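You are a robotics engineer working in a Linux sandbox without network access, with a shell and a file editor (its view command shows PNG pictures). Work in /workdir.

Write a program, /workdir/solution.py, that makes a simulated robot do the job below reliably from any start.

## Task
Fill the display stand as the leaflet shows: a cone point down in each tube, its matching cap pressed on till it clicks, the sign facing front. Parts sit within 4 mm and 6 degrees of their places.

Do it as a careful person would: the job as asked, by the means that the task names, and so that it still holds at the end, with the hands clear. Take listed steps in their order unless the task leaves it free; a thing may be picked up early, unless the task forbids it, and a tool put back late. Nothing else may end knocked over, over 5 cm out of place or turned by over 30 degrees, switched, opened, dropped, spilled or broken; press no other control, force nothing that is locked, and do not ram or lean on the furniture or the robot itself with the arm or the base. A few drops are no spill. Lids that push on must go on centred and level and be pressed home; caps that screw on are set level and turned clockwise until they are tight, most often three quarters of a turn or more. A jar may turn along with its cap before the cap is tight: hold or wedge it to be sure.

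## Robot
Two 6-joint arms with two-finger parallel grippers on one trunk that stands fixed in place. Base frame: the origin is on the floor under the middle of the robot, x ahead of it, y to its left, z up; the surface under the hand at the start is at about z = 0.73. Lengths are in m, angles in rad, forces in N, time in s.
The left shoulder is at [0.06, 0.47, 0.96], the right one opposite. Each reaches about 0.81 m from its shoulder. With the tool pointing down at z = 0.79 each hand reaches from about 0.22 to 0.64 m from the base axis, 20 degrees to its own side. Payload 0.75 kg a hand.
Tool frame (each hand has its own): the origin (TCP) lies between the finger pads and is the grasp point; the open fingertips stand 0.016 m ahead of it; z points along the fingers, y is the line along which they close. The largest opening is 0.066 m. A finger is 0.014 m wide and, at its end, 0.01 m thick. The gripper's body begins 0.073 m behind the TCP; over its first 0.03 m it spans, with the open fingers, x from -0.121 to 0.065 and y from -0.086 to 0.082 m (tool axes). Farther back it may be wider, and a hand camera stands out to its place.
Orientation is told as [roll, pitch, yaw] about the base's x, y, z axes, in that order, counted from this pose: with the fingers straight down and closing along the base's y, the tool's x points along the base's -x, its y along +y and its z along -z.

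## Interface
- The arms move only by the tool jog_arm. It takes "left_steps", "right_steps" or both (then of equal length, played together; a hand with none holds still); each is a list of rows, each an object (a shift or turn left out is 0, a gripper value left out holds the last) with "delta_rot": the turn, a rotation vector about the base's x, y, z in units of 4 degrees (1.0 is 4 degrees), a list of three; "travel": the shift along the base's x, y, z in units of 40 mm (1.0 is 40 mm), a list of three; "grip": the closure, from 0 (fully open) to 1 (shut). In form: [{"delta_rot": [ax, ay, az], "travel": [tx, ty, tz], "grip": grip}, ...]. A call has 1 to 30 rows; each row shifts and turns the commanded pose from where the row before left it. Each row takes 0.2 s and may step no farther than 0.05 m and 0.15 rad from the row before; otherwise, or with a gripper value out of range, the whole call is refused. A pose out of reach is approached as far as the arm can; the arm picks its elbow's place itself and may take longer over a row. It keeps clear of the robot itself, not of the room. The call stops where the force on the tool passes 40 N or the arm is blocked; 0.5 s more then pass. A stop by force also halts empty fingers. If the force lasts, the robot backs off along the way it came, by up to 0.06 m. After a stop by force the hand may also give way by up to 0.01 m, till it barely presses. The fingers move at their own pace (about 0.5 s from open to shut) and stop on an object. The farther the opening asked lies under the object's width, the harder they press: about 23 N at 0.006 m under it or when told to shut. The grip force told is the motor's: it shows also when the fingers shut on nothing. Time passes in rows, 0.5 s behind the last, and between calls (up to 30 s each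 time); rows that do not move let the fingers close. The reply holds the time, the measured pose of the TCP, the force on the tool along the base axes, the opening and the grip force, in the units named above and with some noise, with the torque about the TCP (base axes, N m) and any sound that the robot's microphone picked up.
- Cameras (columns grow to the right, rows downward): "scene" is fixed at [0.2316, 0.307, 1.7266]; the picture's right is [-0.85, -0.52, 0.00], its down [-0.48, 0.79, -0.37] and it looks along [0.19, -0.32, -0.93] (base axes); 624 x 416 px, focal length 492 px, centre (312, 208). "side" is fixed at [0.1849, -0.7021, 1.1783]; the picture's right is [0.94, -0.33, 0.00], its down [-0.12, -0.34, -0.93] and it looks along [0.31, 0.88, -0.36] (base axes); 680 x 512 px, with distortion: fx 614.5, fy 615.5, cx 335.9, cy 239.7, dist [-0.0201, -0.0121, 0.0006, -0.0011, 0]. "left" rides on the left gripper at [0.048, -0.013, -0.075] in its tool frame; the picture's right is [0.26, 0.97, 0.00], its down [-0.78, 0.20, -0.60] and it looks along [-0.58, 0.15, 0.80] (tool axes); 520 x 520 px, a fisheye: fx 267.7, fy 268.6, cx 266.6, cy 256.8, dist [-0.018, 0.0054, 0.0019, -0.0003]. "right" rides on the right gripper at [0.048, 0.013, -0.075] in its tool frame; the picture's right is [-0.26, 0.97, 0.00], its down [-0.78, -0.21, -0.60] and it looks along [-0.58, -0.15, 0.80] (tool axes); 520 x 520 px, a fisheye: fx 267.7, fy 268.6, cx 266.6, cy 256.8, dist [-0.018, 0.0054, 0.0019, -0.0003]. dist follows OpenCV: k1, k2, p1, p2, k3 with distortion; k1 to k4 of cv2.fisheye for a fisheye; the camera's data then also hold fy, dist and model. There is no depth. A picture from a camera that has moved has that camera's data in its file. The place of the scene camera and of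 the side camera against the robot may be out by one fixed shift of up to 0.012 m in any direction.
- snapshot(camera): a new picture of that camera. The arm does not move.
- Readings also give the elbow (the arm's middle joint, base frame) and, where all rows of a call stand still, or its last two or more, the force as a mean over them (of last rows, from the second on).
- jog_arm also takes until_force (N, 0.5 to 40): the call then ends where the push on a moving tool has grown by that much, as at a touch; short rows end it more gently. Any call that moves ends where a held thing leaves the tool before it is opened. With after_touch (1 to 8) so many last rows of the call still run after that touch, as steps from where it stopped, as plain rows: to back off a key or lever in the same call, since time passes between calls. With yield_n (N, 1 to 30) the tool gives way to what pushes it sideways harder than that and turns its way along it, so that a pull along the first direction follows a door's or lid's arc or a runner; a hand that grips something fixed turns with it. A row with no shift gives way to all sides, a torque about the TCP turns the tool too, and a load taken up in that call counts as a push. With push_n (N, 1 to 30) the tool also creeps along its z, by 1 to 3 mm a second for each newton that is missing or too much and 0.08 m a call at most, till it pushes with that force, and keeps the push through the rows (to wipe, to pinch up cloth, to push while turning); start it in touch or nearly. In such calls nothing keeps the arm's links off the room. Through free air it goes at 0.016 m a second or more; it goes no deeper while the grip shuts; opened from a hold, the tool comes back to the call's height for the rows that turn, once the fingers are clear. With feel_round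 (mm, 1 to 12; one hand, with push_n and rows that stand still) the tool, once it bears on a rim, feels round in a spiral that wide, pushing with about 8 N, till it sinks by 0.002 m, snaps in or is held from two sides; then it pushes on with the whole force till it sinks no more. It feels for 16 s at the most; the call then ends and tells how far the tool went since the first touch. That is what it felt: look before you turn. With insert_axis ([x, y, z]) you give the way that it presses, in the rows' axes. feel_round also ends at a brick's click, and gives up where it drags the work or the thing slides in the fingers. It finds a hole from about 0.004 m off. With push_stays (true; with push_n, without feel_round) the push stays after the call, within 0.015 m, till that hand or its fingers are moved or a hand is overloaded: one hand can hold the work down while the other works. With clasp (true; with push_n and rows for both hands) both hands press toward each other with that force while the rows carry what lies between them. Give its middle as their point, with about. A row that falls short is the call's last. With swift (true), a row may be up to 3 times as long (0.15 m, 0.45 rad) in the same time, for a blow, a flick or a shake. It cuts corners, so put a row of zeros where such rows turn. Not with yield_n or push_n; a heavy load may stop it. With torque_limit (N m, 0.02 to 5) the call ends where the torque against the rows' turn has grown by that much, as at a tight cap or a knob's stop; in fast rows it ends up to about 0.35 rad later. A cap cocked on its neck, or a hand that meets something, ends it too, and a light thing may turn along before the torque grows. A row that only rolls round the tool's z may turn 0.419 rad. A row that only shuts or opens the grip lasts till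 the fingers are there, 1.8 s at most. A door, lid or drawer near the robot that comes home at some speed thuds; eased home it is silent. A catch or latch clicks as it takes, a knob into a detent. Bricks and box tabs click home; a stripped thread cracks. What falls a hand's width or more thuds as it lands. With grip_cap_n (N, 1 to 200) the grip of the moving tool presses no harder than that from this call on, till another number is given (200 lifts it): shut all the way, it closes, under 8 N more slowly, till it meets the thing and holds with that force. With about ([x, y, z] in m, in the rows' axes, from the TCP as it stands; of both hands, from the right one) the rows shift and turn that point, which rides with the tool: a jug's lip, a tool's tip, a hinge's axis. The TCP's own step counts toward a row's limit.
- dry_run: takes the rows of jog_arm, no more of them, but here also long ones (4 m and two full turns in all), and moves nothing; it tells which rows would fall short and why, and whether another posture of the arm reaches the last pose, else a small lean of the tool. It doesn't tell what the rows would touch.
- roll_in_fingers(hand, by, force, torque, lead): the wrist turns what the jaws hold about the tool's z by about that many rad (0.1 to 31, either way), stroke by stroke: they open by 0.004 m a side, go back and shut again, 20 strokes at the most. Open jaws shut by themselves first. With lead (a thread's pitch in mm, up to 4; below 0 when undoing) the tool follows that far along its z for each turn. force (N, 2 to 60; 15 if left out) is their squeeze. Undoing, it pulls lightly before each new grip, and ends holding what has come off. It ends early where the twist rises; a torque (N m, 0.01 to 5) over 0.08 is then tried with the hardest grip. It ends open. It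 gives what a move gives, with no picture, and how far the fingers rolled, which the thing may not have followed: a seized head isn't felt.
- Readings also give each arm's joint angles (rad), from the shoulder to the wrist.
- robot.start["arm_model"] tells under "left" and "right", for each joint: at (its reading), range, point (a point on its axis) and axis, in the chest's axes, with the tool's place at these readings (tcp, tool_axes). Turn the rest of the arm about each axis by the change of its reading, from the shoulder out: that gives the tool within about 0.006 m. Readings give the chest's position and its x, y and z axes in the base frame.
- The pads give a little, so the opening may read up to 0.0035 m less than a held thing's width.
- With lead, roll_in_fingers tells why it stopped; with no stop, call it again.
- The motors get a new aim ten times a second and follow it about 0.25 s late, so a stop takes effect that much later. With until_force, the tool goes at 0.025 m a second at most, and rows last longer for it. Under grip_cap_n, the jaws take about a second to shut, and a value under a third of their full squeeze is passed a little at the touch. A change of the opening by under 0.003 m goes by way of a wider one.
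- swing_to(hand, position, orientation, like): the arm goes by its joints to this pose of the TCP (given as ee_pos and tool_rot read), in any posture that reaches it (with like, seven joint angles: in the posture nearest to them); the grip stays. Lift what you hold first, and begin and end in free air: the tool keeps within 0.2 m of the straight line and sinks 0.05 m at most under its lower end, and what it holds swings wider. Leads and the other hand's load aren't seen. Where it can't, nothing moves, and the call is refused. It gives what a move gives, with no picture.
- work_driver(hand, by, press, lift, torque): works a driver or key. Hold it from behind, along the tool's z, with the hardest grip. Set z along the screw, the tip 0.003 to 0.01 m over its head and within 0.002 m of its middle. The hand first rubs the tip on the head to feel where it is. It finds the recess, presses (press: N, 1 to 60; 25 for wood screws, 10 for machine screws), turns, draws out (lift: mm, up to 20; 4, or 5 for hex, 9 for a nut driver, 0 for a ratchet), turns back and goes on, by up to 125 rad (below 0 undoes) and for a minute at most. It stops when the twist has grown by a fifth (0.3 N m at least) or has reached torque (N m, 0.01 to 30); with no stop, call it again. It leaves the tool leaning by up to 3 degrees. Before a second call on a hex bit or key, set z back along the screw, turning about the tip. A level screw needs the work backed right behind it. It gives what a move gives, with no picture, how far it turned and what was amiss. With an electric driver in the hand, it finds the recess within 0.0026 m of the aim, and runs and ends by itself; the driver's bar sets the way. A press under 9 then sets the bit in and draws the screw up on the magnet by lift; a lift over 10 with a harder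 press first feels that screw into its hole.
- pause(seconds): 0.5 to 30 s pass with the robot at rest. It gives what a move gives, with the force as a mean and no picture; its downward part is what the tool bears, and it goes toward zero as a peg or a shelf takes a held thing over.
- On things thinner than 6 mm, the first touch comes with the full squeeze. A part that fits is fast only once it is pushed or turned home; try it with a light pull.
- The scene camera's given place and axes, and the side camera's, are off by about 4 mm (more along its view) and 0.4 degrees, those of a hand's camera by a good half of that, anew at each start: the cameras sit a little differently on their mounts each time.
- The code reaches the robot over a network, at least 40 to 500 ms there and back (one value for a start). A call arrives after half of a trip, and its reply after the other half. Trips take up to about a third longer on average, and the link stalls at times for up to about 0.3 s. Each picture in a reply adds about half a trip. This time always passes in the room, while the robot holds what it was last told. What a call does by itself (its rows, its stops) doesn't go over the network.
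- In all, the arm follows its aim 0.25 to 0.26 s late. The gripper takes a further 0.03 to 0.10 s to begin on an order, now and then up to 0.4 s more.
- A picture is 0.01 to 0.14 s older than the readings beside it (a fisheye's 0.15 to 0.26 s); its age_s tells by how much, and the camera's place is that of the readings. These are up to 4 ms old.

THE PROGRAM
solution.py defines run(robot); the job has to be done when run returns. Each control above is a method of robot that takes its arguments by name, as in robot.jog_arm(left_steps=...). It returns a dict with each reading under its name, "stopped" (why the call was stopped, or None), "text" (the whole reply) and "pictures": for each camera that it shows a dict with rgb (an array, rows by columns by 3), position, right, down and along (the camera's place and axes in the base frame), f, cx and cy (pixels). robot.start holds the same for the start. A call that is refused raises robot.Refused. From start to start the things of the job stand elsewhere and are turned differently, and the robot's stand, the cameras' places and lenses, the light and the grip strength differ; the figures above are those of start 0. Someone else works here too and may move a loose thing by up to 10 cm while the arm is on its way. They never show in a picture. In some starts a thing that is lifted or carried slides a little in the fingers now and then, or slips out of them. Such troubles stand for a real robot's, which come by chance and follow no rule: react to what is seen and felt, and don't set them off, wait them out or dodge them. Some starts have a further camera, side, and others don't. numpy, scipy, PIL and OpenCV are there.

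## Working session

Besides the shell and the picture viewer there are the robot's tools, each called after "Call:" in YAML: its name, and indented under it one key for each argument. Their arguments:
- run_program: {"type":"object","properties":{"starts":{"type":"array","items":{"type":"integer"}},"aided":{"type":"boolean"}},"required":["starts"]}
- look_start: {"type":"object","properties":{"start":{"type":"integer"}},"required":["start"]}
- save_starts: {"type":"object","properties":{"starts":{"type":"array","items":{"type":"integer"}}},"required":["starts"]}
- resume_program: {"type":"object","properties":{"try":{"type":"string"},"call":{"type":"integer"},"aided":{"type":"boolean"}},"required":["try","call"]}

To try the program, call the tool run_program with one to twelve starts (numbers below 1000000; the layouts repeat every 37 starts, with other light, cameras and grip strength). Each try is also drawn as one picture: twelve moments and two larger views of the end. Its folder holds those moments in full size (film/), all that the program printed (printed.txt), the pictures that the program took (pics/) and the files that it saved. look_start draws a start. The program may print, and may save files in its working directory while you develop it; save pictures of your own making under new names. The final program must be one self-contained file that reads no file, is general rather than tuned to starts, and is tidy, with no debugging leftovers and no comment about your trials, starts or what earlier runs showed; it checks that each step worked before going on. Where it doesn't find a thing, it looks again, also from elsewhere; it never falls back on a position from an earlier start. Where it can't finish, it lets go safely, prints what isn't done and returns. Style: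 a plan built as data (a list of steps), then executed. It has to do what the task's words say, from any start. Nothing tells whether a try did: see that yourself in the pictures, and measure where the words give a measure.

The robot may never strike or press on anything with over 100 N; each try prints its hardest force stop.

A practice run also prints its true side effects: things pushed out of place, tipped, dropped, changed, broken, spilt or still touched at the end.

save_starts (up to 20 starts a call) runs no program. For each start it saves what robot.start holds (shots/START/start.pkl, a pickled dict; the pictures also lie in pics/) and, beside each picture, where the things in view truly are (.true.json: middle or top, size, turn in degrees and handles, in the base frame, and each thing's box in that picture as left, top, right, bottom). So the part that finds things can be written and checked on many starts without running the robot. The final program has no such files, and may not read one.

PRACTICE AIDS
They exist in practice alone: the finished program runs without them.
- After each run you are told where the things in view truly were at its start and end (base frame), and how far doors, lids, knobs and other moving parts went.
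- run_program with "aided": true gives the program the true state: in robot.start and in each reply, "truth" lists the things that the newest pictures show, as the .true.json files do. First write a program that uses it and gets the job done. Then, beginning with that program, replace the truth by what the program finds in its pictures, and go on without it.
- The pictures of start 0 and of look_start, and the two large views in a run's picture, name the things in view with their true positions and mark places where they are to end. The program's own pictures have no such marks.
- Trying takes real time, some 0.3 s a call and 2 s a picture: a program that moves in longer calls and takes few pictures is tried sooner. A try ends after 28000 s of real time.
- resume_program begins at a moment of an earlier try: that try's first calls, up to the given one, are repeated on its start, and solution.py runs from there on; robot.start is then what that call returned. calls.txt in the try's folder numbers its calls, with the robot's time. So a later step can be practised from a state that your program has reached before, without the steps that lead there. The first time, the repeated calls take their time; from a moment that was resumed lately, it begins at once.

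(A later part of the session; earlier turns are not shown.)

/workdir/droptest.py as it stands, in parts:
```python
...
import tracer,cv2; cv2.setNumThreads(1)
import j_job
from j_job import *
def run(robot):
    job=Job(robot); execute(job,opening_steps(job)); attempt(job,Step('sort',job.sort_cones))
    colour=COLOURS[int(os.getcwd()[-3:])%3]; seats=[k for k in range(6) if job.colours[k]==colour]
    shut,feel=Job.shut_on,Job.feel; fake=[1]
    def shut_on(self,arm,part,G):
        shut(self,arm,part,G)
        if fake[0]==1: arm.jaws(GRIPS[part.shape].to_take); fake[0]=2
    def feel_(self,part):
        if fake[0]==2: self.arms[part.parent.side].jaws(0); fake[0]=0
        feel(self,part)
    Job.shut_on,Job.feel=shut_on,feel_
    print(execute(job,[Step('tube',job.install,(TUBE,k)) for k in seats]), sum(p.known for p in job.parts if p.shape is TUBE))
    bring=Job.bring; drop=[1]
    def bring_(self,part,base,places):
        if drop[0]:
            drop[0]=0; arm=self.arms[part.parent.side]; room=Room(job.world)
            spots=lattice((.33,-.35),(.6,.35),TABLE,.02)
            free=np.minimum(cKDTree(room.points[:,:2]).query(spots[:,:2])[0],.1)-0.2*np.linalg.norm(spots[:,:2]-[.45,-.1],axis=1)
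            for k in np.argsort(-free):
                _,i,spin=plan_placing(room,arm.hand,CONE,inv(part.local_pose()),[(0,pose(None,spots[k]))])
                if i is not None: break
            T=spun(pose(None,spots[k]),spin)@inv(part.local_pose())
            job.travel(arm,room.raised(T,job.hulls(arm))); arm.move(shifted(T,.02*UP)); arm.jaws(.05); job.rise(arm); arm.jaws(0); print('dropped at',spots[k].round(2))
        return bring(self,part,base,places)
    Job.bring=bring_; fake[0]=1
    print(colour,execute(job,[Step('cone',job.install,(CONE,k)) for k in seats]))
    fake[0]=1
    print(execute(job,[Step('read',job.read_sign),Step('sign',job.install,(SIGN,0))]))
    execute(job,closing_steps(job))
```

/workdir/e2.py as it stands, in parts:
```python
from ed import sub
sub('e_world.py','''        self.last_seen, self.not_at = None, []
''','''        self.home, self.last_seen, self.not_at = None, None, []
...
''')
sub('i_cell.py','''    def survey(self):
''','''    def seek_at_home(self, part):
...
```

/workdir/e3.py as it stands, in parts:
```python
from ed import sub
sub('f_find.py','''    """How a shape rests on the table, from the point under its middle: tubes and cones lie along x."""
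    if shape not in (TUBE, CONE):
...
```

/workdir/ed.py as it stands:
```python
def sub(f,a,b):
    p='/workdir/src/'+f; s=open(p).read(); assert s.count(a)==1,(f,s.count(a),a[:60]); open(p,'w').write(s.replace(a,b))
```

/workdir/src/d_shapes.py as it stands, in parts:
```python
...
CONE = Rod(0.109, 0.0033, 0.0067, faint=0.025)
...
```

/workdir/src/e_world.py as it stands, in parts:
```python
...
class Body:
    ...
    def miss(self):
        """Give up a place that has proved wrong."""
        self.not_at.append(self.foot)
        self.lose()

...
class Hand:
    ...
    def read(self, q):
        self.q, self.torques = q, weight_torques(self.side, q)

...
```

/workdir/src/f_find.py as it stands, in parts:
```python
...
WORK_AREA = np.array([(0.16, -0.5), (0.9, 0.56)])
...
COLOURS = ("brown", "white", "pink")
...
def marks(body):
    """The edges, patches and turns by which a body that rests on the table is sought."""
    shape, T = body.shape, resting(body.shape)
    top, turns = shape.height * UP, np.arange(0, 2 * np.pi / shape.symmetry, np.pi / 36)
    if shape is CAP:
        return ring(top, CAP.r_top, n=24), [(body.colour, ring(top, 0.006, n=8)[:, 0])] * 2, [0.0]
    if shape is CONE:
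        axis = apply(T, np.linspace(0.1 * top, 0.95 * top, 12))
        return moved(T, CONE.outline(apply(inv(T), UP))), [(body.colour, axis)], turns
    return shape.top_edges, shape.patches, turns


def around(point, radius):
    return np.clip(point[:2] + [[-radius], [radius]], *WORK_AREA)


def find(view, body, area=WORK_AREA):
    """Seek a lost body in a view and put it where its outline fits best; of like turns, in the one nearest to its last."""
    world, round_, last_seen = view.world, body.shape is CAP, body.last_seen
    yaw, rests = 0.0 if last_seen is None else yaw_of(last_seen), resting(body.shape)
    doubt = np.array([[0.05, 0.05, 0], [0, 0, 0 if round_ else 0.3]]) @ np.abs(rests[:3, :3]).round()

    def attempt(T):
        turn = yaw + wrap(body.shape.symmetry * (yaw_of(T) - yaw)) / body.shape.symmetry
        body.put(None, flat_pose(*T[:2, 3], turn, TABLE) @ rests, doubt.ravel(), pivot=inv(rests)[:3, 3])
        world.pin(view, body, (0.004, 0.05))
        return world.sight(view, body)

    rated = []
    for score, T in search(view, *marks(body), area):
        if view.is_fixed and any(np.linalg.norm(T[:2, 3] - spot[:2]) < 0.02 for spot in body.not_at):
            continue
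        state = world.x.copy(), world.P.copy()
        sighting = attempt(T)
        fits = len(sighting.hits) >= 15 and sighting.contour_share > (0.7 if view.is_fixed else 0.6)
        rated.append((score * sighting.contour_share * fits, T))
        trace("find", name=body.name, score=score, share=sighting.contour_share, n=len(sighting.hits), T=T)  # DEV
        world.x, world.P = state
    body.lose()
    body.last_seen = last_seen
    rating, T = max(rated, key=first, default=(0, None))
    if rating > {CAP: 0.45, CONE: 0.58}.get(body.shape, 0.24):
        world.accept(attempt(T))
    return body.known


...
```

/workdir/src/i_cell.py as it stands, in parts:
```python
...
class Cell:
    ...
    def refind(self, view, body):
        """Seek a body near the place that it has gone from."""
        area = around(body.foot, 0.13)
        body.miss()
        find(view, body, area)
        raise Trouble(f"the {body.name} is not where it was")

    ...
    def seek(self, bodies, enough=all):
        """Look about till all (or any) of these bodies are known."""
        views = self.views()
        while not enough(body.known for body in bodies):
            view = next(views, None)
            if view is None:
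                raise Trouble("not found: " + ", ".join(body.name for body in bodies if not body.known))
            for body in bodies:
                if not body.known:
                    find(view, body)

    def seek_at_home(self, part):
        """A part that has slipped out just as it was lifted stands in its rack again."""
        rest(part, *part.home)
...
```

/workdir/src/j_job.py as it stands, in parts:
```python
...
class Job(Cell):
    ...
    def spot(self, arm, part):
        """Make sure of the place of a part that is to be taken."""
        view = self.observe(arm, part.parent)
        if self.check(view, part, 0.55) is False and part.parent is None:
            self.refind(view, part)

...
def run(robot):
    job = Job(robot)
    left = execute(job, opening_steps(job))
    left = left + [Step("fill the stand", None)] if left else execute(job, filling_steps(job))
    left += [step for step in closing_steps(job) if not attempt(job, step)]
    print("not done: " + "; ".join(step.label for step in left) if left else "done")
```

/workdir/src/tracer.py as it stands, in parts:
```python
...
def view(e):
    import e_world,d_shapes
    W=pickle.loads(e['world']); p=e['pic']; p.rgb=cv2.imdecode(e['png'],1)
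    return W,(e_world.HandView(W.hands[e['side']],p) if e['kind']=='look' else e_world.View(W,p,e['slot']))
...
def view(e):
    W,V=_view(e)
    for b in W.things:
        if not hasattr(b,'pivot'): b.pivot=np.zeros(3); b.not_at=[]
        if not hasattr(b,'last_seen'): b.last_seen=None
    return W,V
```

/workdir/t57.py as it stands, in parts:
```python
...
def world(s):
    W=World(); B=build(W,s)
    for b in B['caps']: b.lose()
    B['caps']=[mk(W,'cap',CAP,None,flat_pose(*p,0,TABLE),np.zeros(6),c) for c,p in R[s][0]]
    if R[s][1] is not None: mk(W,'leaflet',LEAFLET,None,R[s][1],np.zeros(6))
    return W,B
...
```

Call:
run_program:
  starts: [100,101,102,104]

```text
start 100: the program ran to its end; ended at 424 s after 162 calls; force stops 0; side effects: none; picture: runs/024_start100/film.png
truly, at the start (base frame, m): display stand middle [0.444, 0.018, 0.758], turned -119.0 degrees; clear tube middle [0.483, 0.279, 0.795], turned -94.0 degrees; brown cone middle [0.459, -0.127, 0.792], turned -85.0 degrees; clear tube middle [0.48, 0.233, 0.795], turned -94.0 degrees; white cone middle [0.369, -0.135, 0.792], turned -85.0 degrees; clear tube middle [0.476, 0.187, 0.795], turned -94.0 degrees; pink cone middle [0.414, -0.131, 0.792], turned -85.0 degrees; clear tube middle [0.529, 0.275, 0.795], turned -94.0 degrees; brown cone middle [0.462, -0.165, 0.792], turned -85.0 degrees; clear tube middle [0.526, 0.23, 0.795], turned -94.0 degrees; white cone middle [0.373, -0.173, 0.792], turned -85.0 degrees; clear tube middle [0.522, 0.184, 0.795], turned -94.0 degrees; pink cone middle [0.417, -0.169, 0.792], turned -85.0 degrees; sign middle [0.364, -0.358, 0.757], turned -76.0 degrees; brown cap middle [0.25, 0.085, 0.738], turned -77.0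 degrees; white cap middle [0.261, 0.252, 0.738], turned -86.0 degrees
truly, at the end (base frame, m): display stand middle [0.443, 0.018, 0.758], turned -120.0 degrees; clear tube middle [0.433, 0.025, 0.797], turned -95.0 degrees; brown cone middle [0.459, -0.127, 0.792], turned -85.0 degrees; clear tube middle [0.478, 0.232, 0.795], turned -94.0 degrees; white cone middle [0.535, -0.22, 0.735], turned -122.0 degrees; clear tube middle [0.476, 0.187, 0.795], turned -94.0 degrees; pink cone middle [0.414, -0.131, 0.792], turned -85.0 degrees; clear tube middle [0.473, 0.001, 0.817], turned -84.0 degrees; brown cone middle [0.462, -0.165, 0.792], turned -85.0 degrees; clear tube middle [0.524, 0.23, 0.795], turned -94.0 degrees; white cone middle [0.432, 0.024, 0.797], turned -122.0 degrees; clear tube middle [0.522, 0.184, 0.795], turned -94.0 degrees; pink cone middle [0.417, -0.169, 0.792], turned -85.0 degrees; sign middle [0.4, 0.044, 0.757], turned -120.0 degrees; brown cap middle [0.25, 0.085, 0.738], turned -77.0 degrees; white cap middle [0.261, 0.252, 0.738], turned -86.0 degrees
tube: the tube has slipped out of the hand
[] 6
cone: the cone has slipped out of the hand
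dropped at [ 0.58 -0.23  0.73]
cone: the cone has slipped out of the hand
cone: no cone can be brought to its place
cone: no cone can be brought to its place
cone: no cone can be brought to its place
cone: no cone can be brought to its place
cone: no cone can be brought to its place
white [Step(label='cone', action=<bound method Job.install of <j_job.Job object at 0x7f2b325be270>>, args=(<d_shapes.Rod object at 0x7f2b221caad0>, 4))]
sign: the sign has slipped out of the hand
[]

start 101: the program ran to its end; ended at 694 s after 277 calls; force stops 0; side effects: none; picture: runs/024_start101/film.png
truly, at the start (base frame, m): display stand middle [0.389, 0.126, 0.758], turned -136.0 degrees; clear tube middle [0.541, 0.34, 0.795], turned -82.0 degrees; brown cone middle [0.5, -0.032, 0.792], turned -84.0 degrees; clear tube middle [0.547, 0.294, 0.795], turned -82.0 degrees; white cone middle [0.41, -0.042, 0.792], turned -84.0 degrees; clear tube middle [0.553, 0.249, 0.795], turned -82.0 degrees; pink cone middle [0.455, -0.037, 0.792], turned -84.0 degrees; clear tube middle [0.586, 0.346, 0.795], turned -82.0 degrees; brown cone middle [0.504, -0.07, 0.792], turned -84.0 degrees; clear tube middle [0.593, 0.3, 0.795], turned -82.0 degrees; white cone middle [0.414, -0.08, 0.792], turned -84.0 degrees; clear tube middle [0.599, 0.255, 0.795], turned -82.0 degrees; pink cone middle [0.459, -0.075, 0.792], turned -84.0 degrees; sign middle [0.52, -0.18, 0.757], turned -85.0 degrees; brown cap middle [0.363, 0.273, 0.738], turned -101.0 degrees; white cap middle [0.486, 0.418, 0.738], turned -57.0 degrees
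truly, at the end (base frame, m): display stand middle [0.39, 0.124, 0.758], turned -135.0 degrees; clear tube middle [0.349, 0.1, 0.797], turned -99.0 degrees; brown cone middle [0.5, -0.032, 0.792], turned -84.0 degrees; clear tube middle [0.382, 0.066, 0.817], turned -99.0 degrees; white cone middle [0.41, -0.042, 0.792], turned -84.0 degrees; clear tube middle [0.553, 0.249, 0.795], turned -82.0 degrees; pink cone middle [0.349, 0.1, 0.796], turned -51.0 degrees; clear tube middle [0.585, 0.346, 0.795], turned -82.0 degrees; brown cone middle [0.504, -0.07, 0.792], turned -84.0 degrees; clear tube middle [0.592, 0.301, 0.795], turned -82.0 degrees; white cone middle [0.414, -0.08, 0.792], turned -84.0 degrees; clear tube middle [0.598, 0.255, 0.795], turned -82.0 degrees; pink cone middle [0.383, -0.157, 0.735], turned -180.0 degrees; sign middle [0.356, 0.158, 0.757], turned -135.0 degrees; brown cap middle [0.363, 0.273, 0.738], turned -101.0 degrees; white cap middle [0.486, 0.418, 0.738], turned -57.0 degrees
tube: the tube has slipped out of the hand
[] 6
cone: the cone has slipped out of the hand
dropped at [ 0.39 -0.21  0.73]
cone: the cone has slipped out of the hand
cone: not found: cone
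cone: not found: cone
cone: not found: cone
cone: not found: cone
cone: not found: cone
pink [Step(label='cone', action=<bound method Job.install of <j_job.Job object at 0x7fc38fbbe270>>, args=(<d_shapes.Rod object at 0x7fc37f7daad0>, 5))]
sign: the sign has slipped out of the hand
[]

start 102: the program ran to its end; ended at 596 s after 231 calls; force stops 0; side effects: none; picture: runs/024_start102/film.png
truly, at the start (base frame, m): display stand middle [0.439, 0.037, 0.758], turned -123.0 degrees; clear tube middle [0.579, 0.201, 0.795], turned -92.0 degrees; brown cone middle [0.552, -0.128, 0.792], turned -89.0 degrees; clear tube middle [0.577, 0.155, 0.795], turned -92.0 degrees; white cone middle [0.462, -0.129, 0.792], turned -89.0 degrees; clear tube middle [0.575, 0.109, 0.795], turned -92.0 degrees; pink cone middle [0.507, -0.128, 0.792], turned -89.0 degrees; clear tube middle [0.625, 0.199, 0.795], turned -92.0 degrees; brown cone middle [0.552, -0.166, 0.792], turned -89.0 degrees; clear tube middle [0.623, 0.153, 0.795], turned -92.0 degrees; white cone middle [0.463, -0.167, 0.792], turned -89.0 degrees; clear tube middle [0.621, 0.107, 0.795], turned -92.0 degrees; pink cone middle [0.508, -0.166, 0.792], turned -89.0 degrees; sign middle [0.388, -0.204, 0.757], turned -90.0 degrees; brown cap middle [0.349, 0.218, 0.738], turned -123.0 degrees; white cap middle [0.32, 0.268, 0.738], turned -79.0 degrees
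truly, at the end (base frame, m): display stand middle [0.439, 0.037, 0.758], turned -123.0 degrees; clear tube middle [0.454, 0.081, 0.797], turned -87.0 degrees; brown cone middle [0.453, 0.081, 0.797], turned -25.0 degrees; clear tube middle [0.495, 0.055, 0.817], turned -87.0 degrees; white cone middle [0.462, -0.129, 0.792], turned -89.0 degrees; clear tube middle [0.575, 0.109, 0.795], turned -92.0 degrees; pink cone middle [0.507, -0.128, 0.792], turned -89.0 degrees; clear tube middle [0.624, 0.199, 0.795], turned -92.0 degrees; brown cone middle [0.521, -0.291, 0.784], turned -72.0 degrees; clear tube middle [0.623, 0.153, 0.795], turned -92.0 degrees; white cone middle [0.463, -0.167, 0.792], turned -89.0 degrees; clear tube middle [0.621, 0.107, 0.795], turned -92.0 degrees; pink cone middle [0.508, -0.166, 0.792], turned -89.0 degrees; sign middle [0.397, 0.064, 0.757], turned -123.0 degrees; brown cap middle [0.349, 0.218, 0.738], turned -123.0 degrees; white cap middle [0.32, 0.268, 0.738], turned -79.0 degrees
tube: the tube has slipped out of the hand
[] 6
cone: the cone has slipped out of the hand
dropped at [ 0.52 -0.29  0.73]
cone: the cone has slipped out of the hand
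cone: the cone is not where it was
cone: the cone is not where it was
cone: the cone is not where it was
cone: the cone is not where it was
cone: the cone is not where it was
brown [Step(label='cone', action=<bound method Job.install of <j_job.Job object at 0x7ff84c7b5fd0>>, args=(<d_shapes.Rod object at 0x7ff83c3b2c10>, 3))]
sign: the sign has slipped out of the hand
[]

start 104: the program ran to its end; ended at 668 s after 259 calls; force stops 0; side effects: none; picture: runs/024_start104/film.png
truly, at the start (base frame, m): display stand middle [0.45, -0.014, 0.758], turned -120.0 degrees; clear tube middle [0.529, 0.297, 0.795], turned -89.0 degrees; brown cone middle [0.567, -0.151, 0.792], turned -89.0 degrees; clear tube middle [0.53, 0.251, 0.795], turned -89.0 degrees; white cone middle [0.477, -0.152, 0.792], turned -89.0 degrees; clear tube middle [0.531, 0.205, 0.795], turned -89.0 degrees; pink cone middle [0.522, -0.152, 0.792], turned -89.0 degrees; clear tube middle [0.575, 0.297, 0.795], turned -89.0 degrees; brown cone middle [0.567, -0.189, 0.792], turned -89.0 degrees; clear tube middle [0.576, 0.251, 0.795], turned -89.0 degrees; white cone middle [0.477, -0.19, 0.792], turned -89.0 degrees; clear tube middle [0.577, 0.206, 0.795], turned -89.0 degrees; pink cone middle [0.522, -0.19, 0.792], turned -89.0 degrees; sign middle [0.544, -0.31, 0.757], turned -123.0 degrees; brown cap middle [0.483, 0.135, 0.738], turned -86.0 degrees; white cap middle [0.349, 0.175, 0.738], turned 29.0 degrees
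truly, at the end (base frame, m): display stand middle [0.45, -0.014, 0.758], turned -120.0 degrees; clear tube middle [0.416, -0.047, 0.797], turned -84.0 degrees; brown cone middle [0.567, -0.151, 0.792], turned -89.0 degrees; clear tube middle [0.53, 0.251, 0.795], turned -89.0 degrees; white cone middle [0.477, -0.152, 0.792], turned -89.0 degrees; clear tube middle [0.458, -0.071, 0.817], turned -154.0 degrees; pink cone middle [0.415, -0.048, 0.797], turned -73.0 degrees; clear tube middle [0.575, 0.298, 0.795], turned -89.0 degrees; brown cone middle [0.567, -0.189, 0.792], turned -89.0 degrees; clear tube middle [0.576, 0.252, 0.795], turned -89.0 degrees; white cone middle [0.477, -0.19, 0.792], turned -89.0 degrees; clear tube middle [0.577, 0.206, 0.795], turned -89.0 degrees; pink cone middle [0.316, -0.211, 0.735], turned -29.0 degrees; sign middle [0.408, 0.012, 0.757], turned -120.0 degrees; brown cap middle [0.483, 0.135, 0.738], turned -86.0 degrees; white cap middle [0.349, 0.175, 0.738], turned 29.0 degrees
tube: the tube has slipped out of the hand
[] 6
cone: the cone has slipped out of the hand
dropped at [ 0.35 -0.16  0.73]
cone: the cone has slipped out of the hand
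cone: not found: cone
cone: not found: cone
cone: not found: cone
cone: not found: cone
cone: not found: cone
pink [Step(label='cone', action=<bound method Job.install of <j_job.Job object at 0x7f5e70bb6270>>, args=(<d_shapes.Rod object at 0x7f5e607baad0>, 5))]
sign: the sign has slipped out of the hand
[]
```

```bash
cd /workdir && for s in 101 104 102; do echo $s; grep "find cone [0-9]\|look [0-9]* " runs/024_start$s/log.txt | awk '/look/{l=$2" "$3;c=0;next} {if(c++==0)print l,$0}' | head -11; done; grep -n "find cone [0-9]" runs/024_start100/log.txt | head -3; grep -n "fetch cone\|TROUBLE" runs/024_start102/log.txt
```

```text
101
31 room     find cone 0.53*0.96/71 at [ 0.388 -0.158]
32 room     find cone 0.57*0.88/76 at [ 0.385 -0.158]
33 left     find cone 0.19*0.98/48 at [0.525 0.27 ]
34 right     find cone 0.51*0.91/58 at [ 0.388 -0.155]
35 left     find cone 0.21*0.89/27 at [0.37  0.187]
36 left     find cone 0.42*0.99/76 at [ 0.385 -0.16 ]
37 left     find cone 0.24*1.00/44 at [ 0.475 -0.01 ]
38 right     find cone 0.42*0.98/75 at [ 0.388 -0.155]
39 right     find cone 0.23*0.96/26 at [ 0.55 -0.17]
40 right     find cone 0.60*0.89/71 at [ 0.385 -0.158]
42 room     find cone 0.53*0.96/71 at [ 0.388 -0.155]
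104
31 room     find cone 0.56*0.74/76 at [ 0.325 -0.205]
32 room     find cone 0.33*0.91/76 at [ 0.325 -0.218]
33 left     find cone 0.55*0.73/76 at [ 0.323 -0.203]
34 right     find cone 0.45*0.71/54 at [ 0.323 -0.203]
35 left     find cone 0.24*1.00/30 at [0.483 0.057]
36 left     find cone 0.59*0.63/74 at [ 0.323 -0.208]
37 left     find cone 0.24*0.84/52 at [0.48  0.062]
38 right     find cone 0.64*0.55/76 at [ 0.323 -0.208]
39 right     find cone 0.22*1.00/19 at [ 0.535 -0.288]
40 right     find cone 0.68*0.85/76 at [ 0.323 -0.208]
42 room     find cone 0.57*0.73/76 at [ 0.323 -0.205]
102
31 room     find cone 0.41*0.66/76 at [0.205 0.405]
32 room     find cone 0.69*0.50/76 at [ 0.605 -0.218]
33 left     find cone 0.59*0.80/76 at [0.795 0.45 ]
34 right     find cone 0.56*0.72/76 at [0.248 0.052]
35 left     find cone 0.44*0.67/71 at [0.84  0.217]
36 left     find cone 0.65*0.83/76 at [ 0.615 -0.43 ]
37 right     find cone 0.18*0.46/46 at [ 0.497 -0.247]
39 room     find cone 0.41*0.58/76 at [0.205 0.405]
40 room     find cone 0.69*0.51/76 at [ 0.605 -0.218]
41 left     find cone 0.58*0.63/76 at [0.795 0.475]
42 right     find cone 0.55*0.68/76 at [0.248 0.052]
244:    find cone 0.57*0.99/62 at [ 0.538 -0.215]
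245:    find cone 0.52*0.62/76 at [0.868 0.052]
246:    find cone 0.50*1.00/27 at [0.87  0.037]
86:TROUBLE the tube has slipped out of the hand (t82)
150:fetch cone cost 0.94 right tilt 40 at [ 0. -0. 99.] (t140)
168:TROUBLE the cone has slipped out of the hand (t166)
174:fetch cone cost 0.93 right tilt 40 at [ 0. -0. 99.] (t170)
195:TROUBLE the cone has slipped out of the hand (t203)
201:fetch cone cost 0.87 right tilt 40 at [-0. -0. 99.] (t207)
287:fetch cone cost 4.45 right tilt 90 at [-5.  0. 59.] > left tilt 25 at [-0.  0. 99.] (t278)
296:TROUBLE the cone is not where it was (t292)
341:fetch cone cost 4.43 right tilt 90 at [-5.  0. 59.] > left tilt 25 at [-0.  0. 99.] (t335)
350:TROUBLE the cone is not where it was (t348)
395:fetch cone cost 4.43 right tilt 90 at [-5.  0. 59.] > left tilt 25 at [-0.  0. 99.] (t392)
404:TROUBLE the cone is not where it was (t406)
448:fetch cone cost 4.42 right tilt 90 at [-5.  0. 59.] > left tilt 25 at [-0.  0. 99.] (t449)
457:TROUBLE the cone is not where it was (t462)
502:fetch cone cost 4.45 right tilt 90 at [-5.  0. 59.] > left tilt 25 at [-0.  0. 99.] (t505)
511:TROUBLE the cone is not where it was (t519)
537:TROUBLE the sign has slipped out of the hand (t548)
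```

```bash
cd /workdir && cat > t80.py <<'EOF'
from exp import *
from j_job import *
import f_find,tracer,builtins,pickle
TR={'023_start100':{'white':(.233,.01),'brown':(.341,-.032)},'023_start101':{},'023_start102':{'white':(.291,-.014)},'023_start103':{'brown':(.335,-.044)},
 '024_start100':{'white':(.535,-.22)},'024_start101':{'pink':(.383,-.157)},'024_start102':{},'024_start104':{'pink':(.316,-.211)}}
def job(run):
    L=[e for e in tracer.read('runs/'+run) if e['kind'] in('look','room')]
    i=[k for k,e in enumerate(L) if e['kind']=='room' and k>5][0]; out=[]
    for e in L[i:i+(10 if run!='024_start100' else 1)]:
        for col in COLOURS:
            W,V=tracer.view(e); got=[]
            builtins.trace=lambda kind,**d: got.append(d) if kind=='find' else None
            b=[b for b in W.things if b.name=='cone' and not b.known][0]; b.colour=col; b.not_at=[]
            find(V,b,np.clip(W.table+[[-.08],[.08]],*WORK_AREA))
            for d in got:
                ok=col in TR[run] and np.linalg.norm(d['T'][:2,3]-TR[run][col])<.025
                if d['n']>=40: out.append((col,bool(ok),round(d['score']*d['share'],2),round(d['score'],2),round(d['share'],2),run[-3:],e['n'],d['T'][:2,3].round(2).tolist()))
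    return out
if __name__=='__main__':
    from multiprocessing import Pool
    R=sum(Pool(2).map(job,list(TR)),[])
    for col in COLOURS:
        best={}
        for r in sorted(R):
            if r[0]==col and r[1]: best[r[5:7]]=r[2]
        print(col,'true',sorted((k[0],v) for k,v in best.items()))
        print('  false',[r[2:] for r in sorted(R)[::-1] if r[0]==col and not r[1]][:4])
EOF
python - <<'EOF'
from ed import sub
sub('f_find.py','''[(body.colour, axis)], turns''','''[(body.colour, axis)] * 2, turns''')
EOF
time python t80.py
```

```text
multiprocessing.pool.RemoteTraceback: 
"""
Traceback (most recent call last):
  File "/workdir/t80.py", line 13, in job
    b=[b for b in W.things if b.name=='cone' and not b.known][0]; b.colour=col; b.not_at=[]
      ~~~~~~~~~~~~~~~~~~~~~~~~~~~~~~~~~~~~~~~~~~~~~~~~~~~~~~~^^^
IndexError: list index out of range
"""

The above exception was the direct cause of the following exception:

Traceback (most recent call last):
  File "/workdir/t80.py", line 21, in <module>
    R=sum(Pool(2).map(job,list(TR)),[])
          ~~~~~~~~~~~^^^^^^^^^^^^^^
IndexError: list index out of range

real	1m54.113s
user	3m20.321s
sys	0m4.412s
```

```bash
cd /workdir && sed -i "s/b=\[b for b in W.things if b.name=='cone' and not b.known\]\[0\];/b=[b for b in W.things if b.name=='cone' and (not b.known or b.parent is None)][0]; b.lose();/; s/L\[i:i+(10 if run!='024_start100' else 1)\]/L[i:i+{'024_start100':1,'024_start102':6}.get(run,10)]/" t80.py && time python t80.py
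```

```text
brown true [('100', np.float64(0.46)), ('100', np.float64(0.49)), ('100', np.float64(0.53)), ('100', np.float64(0.56)), ('100', np.float64(0.58)), ('100', np.float64(0.62)), ('103', np.float64(0.36)), ('103', np.float64(0.41)), ('103', np.float64(0.49)), ('103', np.float64(0.55)), ('103', np.float64(0.57)), ('103', np.float64(0.64))]
  false [(np.float64(0.54), 0.58, np.float64(0.93), '102', 36, [0.55, -0.33]), (np.float64(0.45), 0.61, np.float64(0.73), '102', 32, [0.25, -0.08]), (np.float64(0.43), 0.61, np.float64(0.7), '102', 26, [0.25, -0.08]), (np.float64(0.41), 0.48, np.float64(0.85), '104', 32, [0.52, -0.3])]
white true [('100', np.float64(0.42)), ('100', np.float64(0.5)), ('100', np.float64(0.53)), ('100', np.float64(0.56)), ('100', np.float64(0.59)), ('100', np.float64(0.65)), ('100', np.float64(0.66)), ('100', np.float64(0.71)), ('102', np.float64(0.62)), ('102', np.float64(0.64)), ('102', np.float64(0.66)), ('102', np.float64(0.68)), ('102', np.float64(0.7)), ('102', np.float64(0.73))]
  false [(np.float64(0.47), 0.5, np.float64(0.94), '103', 25, [0.31, -0.1]), (np.float64(0.43), 0.52, np.float64(0.82), '100', 27, [0.29, 0.04]), (np.float64(0.43), 0.47, np.float64(0.91), '100', 25, [0.29, 0.04]), (np.float64(0.39), 0.57, np.float64(0.68), '100', 34, [0.24, 0.04])]
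pink true [('101', np.float64(0.31)), ('101', np.float64(0.32)), ('101', np.float64(0.41)), ('101', np.float64(0.42)), ('101', np.float64(0.43)), ('101', np.float64(0.47)), ('104', np.float64(0.2)), ('104', np.float64(0.25)), ('104', np.float64(0.33)), ('104', np.float64(0.33)), ('104', np.float64(0.38)), ('104', np.float64(0.43)), ('104', np.float64(0.52))]
  false [(np.float64(0.15), 0.26, np.float64(0.58), '100', 26, [0.41, 0.24]), (np.float64(0.12), 0.19, np.float64(0.63), '101', 36, [0.38, -0.12]), (np.float64(0.11), 0.11, np.float64(1.0), '101', 37, [0.47, -0.01]), (np.float64(0.1), 0.21, np.float64(0.45), '100', 26, [0.32, 0.24])]
real	1m56.470s
user	3m24.427s
sys	0m4.210s
```

```bash
cd /workdir && cat > e4.py <<'EOF'
from ed import sub
sub('f_find.py','''def find(view, body, area=WORK_AREA):''','''def find(view, body, area=WORK_AREA, shunned=()):''')
sub('f_find.py','''        if view.is_fixed and any(np.linalg.norm(T[:2, 3] - spot[:2]) < 0.02 for spot in body.not_at):''','''        if any(np.linalg.norm(T[:2, 3] - spot[:2]) < 0.02 for spot in shunned):''')
sub('f_find.py','''CONE: 0.58}''','''CONE: 0.4}''')
sub('e_world.py','''        self.not_at.append(self.foot)''','''        self.not_at.append((self.foot + self.top) / 2)''')
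sub('i_cell.py','''            for body in bodies:
                if not body.known:
                    find(view, body)
''','''            for body in bodies:
                if body.shape is CONE and not body.known:
                    find(view, body, self.world.table + [[-0.08], [0.08]], body.not_at)
                elif not body.known:
                    find(view, body, WORK_AREA, body.not_at if view.is_fixed else ())
''')
sub('i_cell.py','''        area = around(body.foot, 0.13)''','''        area = around((body.foot + body.top) / 2, 0.13)''')
EOF
python e4.py; sed -i 's/; fake=\[1\]/; fake=[0]/; s/Job.bring=bring_; fake\[0\]=1/Job.bring=bring_/; /^    fake\[0\]=1$/d; /read_sign/d; s/arm.move(shifted(T,.02\*UP)); arm.jaws(.05)/arm.move(shifted(T,.03*UP)); arm.jaws(.06)/; s/print(colour,execute(job,\[Step(.cone.,job.install,(CONE,k)) for k in seats\]))/print(colour,len(execute(job,[Step("cone",job.install,(CONE,k)) for k in seats])))/' droptest.py; sed -i 's/^import j_job$/import j_job; j_job.ATTEMPTS=4/' droptest.py; cp droptest.py solution.py
```

```text
(no output)
```

Call:
run_program:
  starts: [101,104,105,106]

```text
start 101: the program ran to its end; ended at 468 s after 187 calls; force stops 0; side effects: none; picture: runs/025_start101/film.png
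truly, at the start (base frame, m): display stand middle [0.389, 0.126, 0.758], turned -136.0 degrees; clear tube middle [0.541, 0.34, 0.795], turned -82.0 degrees; brown cone middle [0.5, -0.032, 0.792], turned -84.0 degrees; clear tube middle [0.547, 0.294, 0.795], turned -82.0 degrees; white cone middle [0.41, -0.042, 0.792], turned -84.0 degrees; clear tube middle [0.553, 0.249, 0.795], turned -82.0 degrees; pink cone middle [0.455, -0.037, 0.792], turned -84.0 degrees; clear tube middle [0.586, 0.346, 0.795], turned -82.0 degrees; brown cone middle [0.504, -0.07, 0.792], turned -84.0 degrees; clear tube middle [0.593, 0.3, 0.795], turned -82.0 degrees; white cone middle [0.414, -0.08, 0.792], turned -84.0 degrees; clear tube middle [0.599, 0.255, 0.795], turned -82.0 degrees; pink cone middle [0.459, -0.075, 0.792], turned -84.0 degrees; sign middle [0.52, -0.18, 0.757], turned -85.0 degrees; brown cap middle [0.363, 0.273, 0.738], turned -101.0 degrees; white cap middle [0.486, 0.418, 0.738], turned -57.0 degrees
truly, at the end (base frame, m): display stand middle [0.389, 0.126, 0.758], turned -137.0 degrees; clear tube middle [0.347, 0.102, 0.797], turned -100.0 degrees; brown cone middle [0.5, -0.032, 0.792], turned -84.0 degrees; clear tube middle [0.38, 0.068, 0.817], turned -62.0 degrees; white cone middle [0.41, -0.042, 0.792], turned -84.0 degrees; clear tube middle [0.552, 0.25, 0.795], turned -82.0 degrees; pink cone middle [0.347, 0.102, 0.796], turned -41.0 degrees; clear tube middle [0.585, 0.347, 0.795], turned -82.0 degrees; brown cone middle [0.504, -0.07, 0.792], turned -84.0 degrees; clear tube middle [0.591, 0.302, 0.795], turned -82.0 degrees; white cone middle [0.414, -0.08, 0.792], turned -84.0 degrees; clear tube middle [0.598, 0.256, 0.795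], turned -82.0 degrees; pink cone middle [0.386, -0.214, 0.784], turned 180.0 degrees; sign middle [0.52, -0.18, 0.757], turned -85.0 degrees; brown cap middle [0.363, 0.273, 0.738], turned -101.0 degrees; white cap middle [0.486, 0.418, 0.738], turned -57.0 degrees
tube: the tube catches on the rim
[] 6
dropped at [ 0.39 -0.21  0.73]
cone: the cone has slipped out of the hand
cone: the cone is not where it was
cone: the cone is not where it was
cone: the cone is not where it was
cone: not found: cone
pink 1

start 104: the program ran to its end; ended at 437 s after 166 calls; force stops 0; side effects: none; picture: runs/025_start104/film.png
truly, at the start (base frame, m): display stand middle [0.45, -0.014, 0.758], turned -120.0 degrees; clear tube middle [0.529, 0.297, 0.795], turned -89.0 degrees; brown cone middle [0.567, -0.151, 0.792], turned -89.0 degrees; clear tube middle [0.53, 0.251, 0.795], turned -89.0 degrees; white cone middle [0.477, -0.152, 0.792], turned -89.0 degrees; clear tube middle [0.531, 0.205, 0.795], turned -89.0 degrees; pink cone middle [0.522, -0.152, 0.792], turned -89.0 degrees; clear tube middle [0.575, 0.297, 0.795], turned -89.0 degrees; brown cone middle [0.567, -0.189, 0.792], turned -89.0 degrees; clear tube middle [0.576, 0.251, 0.795], turned -89.0 degrees; white cone middle [0.477, -0.19, 0.792], turned -89.0 degrees; clear tube middle [0.577, 0.206, 0.795], turned -89.0 degrees; pink cone middle [0.522, -0.19, 0.792], turned -89.0 degrees; sign middle [0.544, -0.31, 0.757], turned -123.0 degrees; brown cap middle [0.483, 0.135, 0.738], turned -86.0 degrees; white cap middle [0.349, 0.175, 0.738], turned 29.0 degrees
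truly, at the end (base frame, m): display stand middle [0.449, -0.013, 0.758], turned -121.0 degrees; clear tube middle [0.415, -0.045, 0.797], turned -87.0 degrees; brown cone middle [0.567, -0.151, 0.792], turned -89.0 degrees; clear tube middle [0.53, 0.251, 0.795], turned -89.0 degrees; white cone middle [0.477, -0.152, 0.792], turned -89.0 degrees; clear tube middle [0.455, -0.07, 0.817], turned -156.0 degrees; pink cone middle [0.416, -0.045, 0.797], turned -73.0 degrees; clear tube middle [0.575, 0.298, 0.795], turned -89.0 degrees; brown cone middle [0.567, -0.189, 0.792], turned -89.0 degrees; clear tube middle [0.576, 0.252, 0.795], turned -89.0 degrees; white cone middle [0.477, -0.19, 0.792], turned -89.0 degrees; clear tube middle [0.577, 0.206, 0.795], turned -89.0 degrees; pink cone middle [0.343, -0.155, 0.784], turned -97.0 degrees; sign middle [0.544, -0.31, 0.757], turned -123.0 degrees; brown cap middle [0.483, 0.135, 0.738], turned -86.0 degrees; white cap middle [0.349, 0.175, 0.738], turned 29.0 degrees
[] 6
dropped at [ 0.35 -0.16  0.73]
cone: the cone has slipped out of the hand
cone: the cone is not where it was
cone: the cone is not where it was
cone: not found: cone
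cone: not found: cone
pink 1

start 105: the program ran to its end; ended at 275 s after 111 calls; force stops 0; side effects: none; picture: runs/025_start105/film.png
truly, at the start (base frame, m): display stand middle [0.454, 0.026, 0.758], turned 69.0 degrees; clear tube middle [0.543, 0.274, 0.795], turned -86.0 degrees; brown cone middle [0.456, -0.167, 0.792], turned -113.0 degrees; clear tube middle [0.546, 0.228, 0.795], turned -86.0 degrees; white cone middle [0.373, -0.132, 0.792], turned -113.0 degrees; clear tube middle [0.549, 0.182, 0.795], turned -86.0 degrees; pink cone middle [0.415, -0.15, 0.792], turned -113.0 degrees; clear tube middle [0.589, 0.277, 0.795], turned -86.0 degrees; brown cone middle [0.442, -0.202, 0.792], turned -113.0 degrees; clear tube middle [0.592, 0.231, 0.795], turned -86.0 degrees; white cone middle [0.359, -0.167, 0.792], turned -113.0 degrees; clear tube middle [0.595, 0.185, 0.795], turned -86.0 degrees; pink cone middle [0.4, -0.185, 0.792], turned -113.0 degrees; sign middle [0.452, -0.332, 0.757], turned -123.0 degrees; brown cap middle [0.368, 0.163, 0.738], turned 72.0 degrees; white cap middle [0.316, 0.182, 0.738], turned -71.0 degrees
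truly, at the end (base frame, m): display stand middle [0.454, 0.026, 0.758], turned 69.0 degrees; clear tube middle [0.448, -0.021, 0.797], turned -87.0 degrees; brown cone middle [0.585, -0.116, 0.784], turned -132.0 degrees; clear tube middle [0.403, -0.004, 0.817], turned -98.0 degrees; white cone middle [0.373, -0.132, 0.792], turned -113.0 degrees; clear tube middle [0.548, 0.183, 0.795], turned -87.0 degrees; pink cone middle [0.415, -0.15, 0.792], turned -113.0 degrees; clear tube middle [0.588, 0.278, 0.795], turned -87.0 degrees; brown cone middle [0.448, -0.021, 0.796], turned -123.0 degrees; clear tube middle [0.591, 0.232, 0.795], turned -87.0 degrees; white cone middle [0.359, -0.167, 0.792], turned -113.0 degrees; clear tube middle [0.594, 0.186, 0.795], turned -87.0 degrees; pink cone middle [0.4, -0.185, 0.792], turned -113.0 degrees; sign middle [0.452, -0.332, 0.757], turned -123.0 degrees; brown cap middle [0.368, 0.163, 0.738], turned 72.0 degrees; white cap middle [0.316, 0.182, 0.738], turned -71.0 degrees
[] 6
dropped at [ 0.58 -0.12  0.73]
cone: the cone has slipped out of the hand
cone: no cone can be brought to its place
cone: no cone can be brought to its place
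cone: no cone can be brought to its place
cone: no cone can be brought to its place
brown 1

start 106: the program ran to its end; ended at 420 s after 151 calls; force stops 0; side effects: none; picture: runs/025_start106/film.png
truly, at the start (base frame, m): display stand middle [0.437, 0.058, 0.758], turned 92.0 degrees; clear tube middle [0.432, 0.316, 0.795], turned -60.0 degrees; brown cone middle [0.409, -0.088, 0.792], turned -95.0 degrees; clear tube middle [0.455, 0.276, 0.795], turned -60.0 degrees; white cone middle [0.32, -0.08, 0.792], turned -95.0 degrees; clear tube middle [0.478, 0.237, 0.795], turned -60.0 degrees; pink cone middle [0.365, -0.084, 0.792], turned -95.0 degrees; clear tube middle [0.472, 0.339, 0.795], turned -60.0 degrees; brown cone middle [0.406, -0.126, 0.792], turned -95.0 degrees; clear tube middle [0.495, 0.299, 0.795], turned -60.0 degrees; white cone middle [0.316, -0.118, 0.792], turned -95.0 degrees; clear tube middle [0.518, 0.26, 0.795], turned -60.0 degrees; pink cone middle [0.361, -0.122, 0.792], turned -95.0 degrees; sign middle [0.37, -0.308, 0.757], turned -100.0 degrees; brown cap middle [0.273, 0.171, 0.738], turned -76.0 degrees; white cap middle [0.365, 0.312, 0.738], turned -107.0 degrees
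truly, at the end (base frame, m): display stand middle [0.437, 0.058, 0.758], turned 92.0 degrees; clear tube middle [0.449, 0.058, 0.797], turned -100.0 degrees; brown cone middle [0.409, -0.088, 0.792], turned -95.0 degrees; clear tube middle [0.454, 0.276, 0.795], turned -59.0 degrees; white cone middle [0.327, -0.002, 0.784], turned -110.0 degrees; clear tube middle [0.478, 0.237, 0.795], turned -59.0 degrees; pink cone middle [0.365, -0.084, 0.792], turned -95.0 degrees; clear tube middle [0.401, 0.056, 0.817], turned -90.0 degrees; brown cone middle [0.406, -0.126, 0.792], turned -95.0 degrees; clear tube middle [0.494, 0.3, 0.795], turned -59.0 degrees; white cone middle [0.449, 0.057, 0.796], turned -105.0 degrees; clear tube middle [0.517, 0.26, 0.795], turned -59.0 degrees; pink cone middle [0.361, -0.122, 0.792], turned -95.0 degrees; sign middle [0.37, -0.308, 0.757], turned -100.0 degrees; brown cap middle [0.273, 0.171, 0.738], turned -76.0 degrees; white cap middle [0.365, 0.312, 0.738], turned -107.0 degrees
[] 6
dropped at [0.33 0.   0.73]
cone: the cone has slipped out of the hand
cone: no cone can be brought to its place
cone: not found: cone
cone: no cone can be brought to its place
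cone: not found: cone
white 1
```

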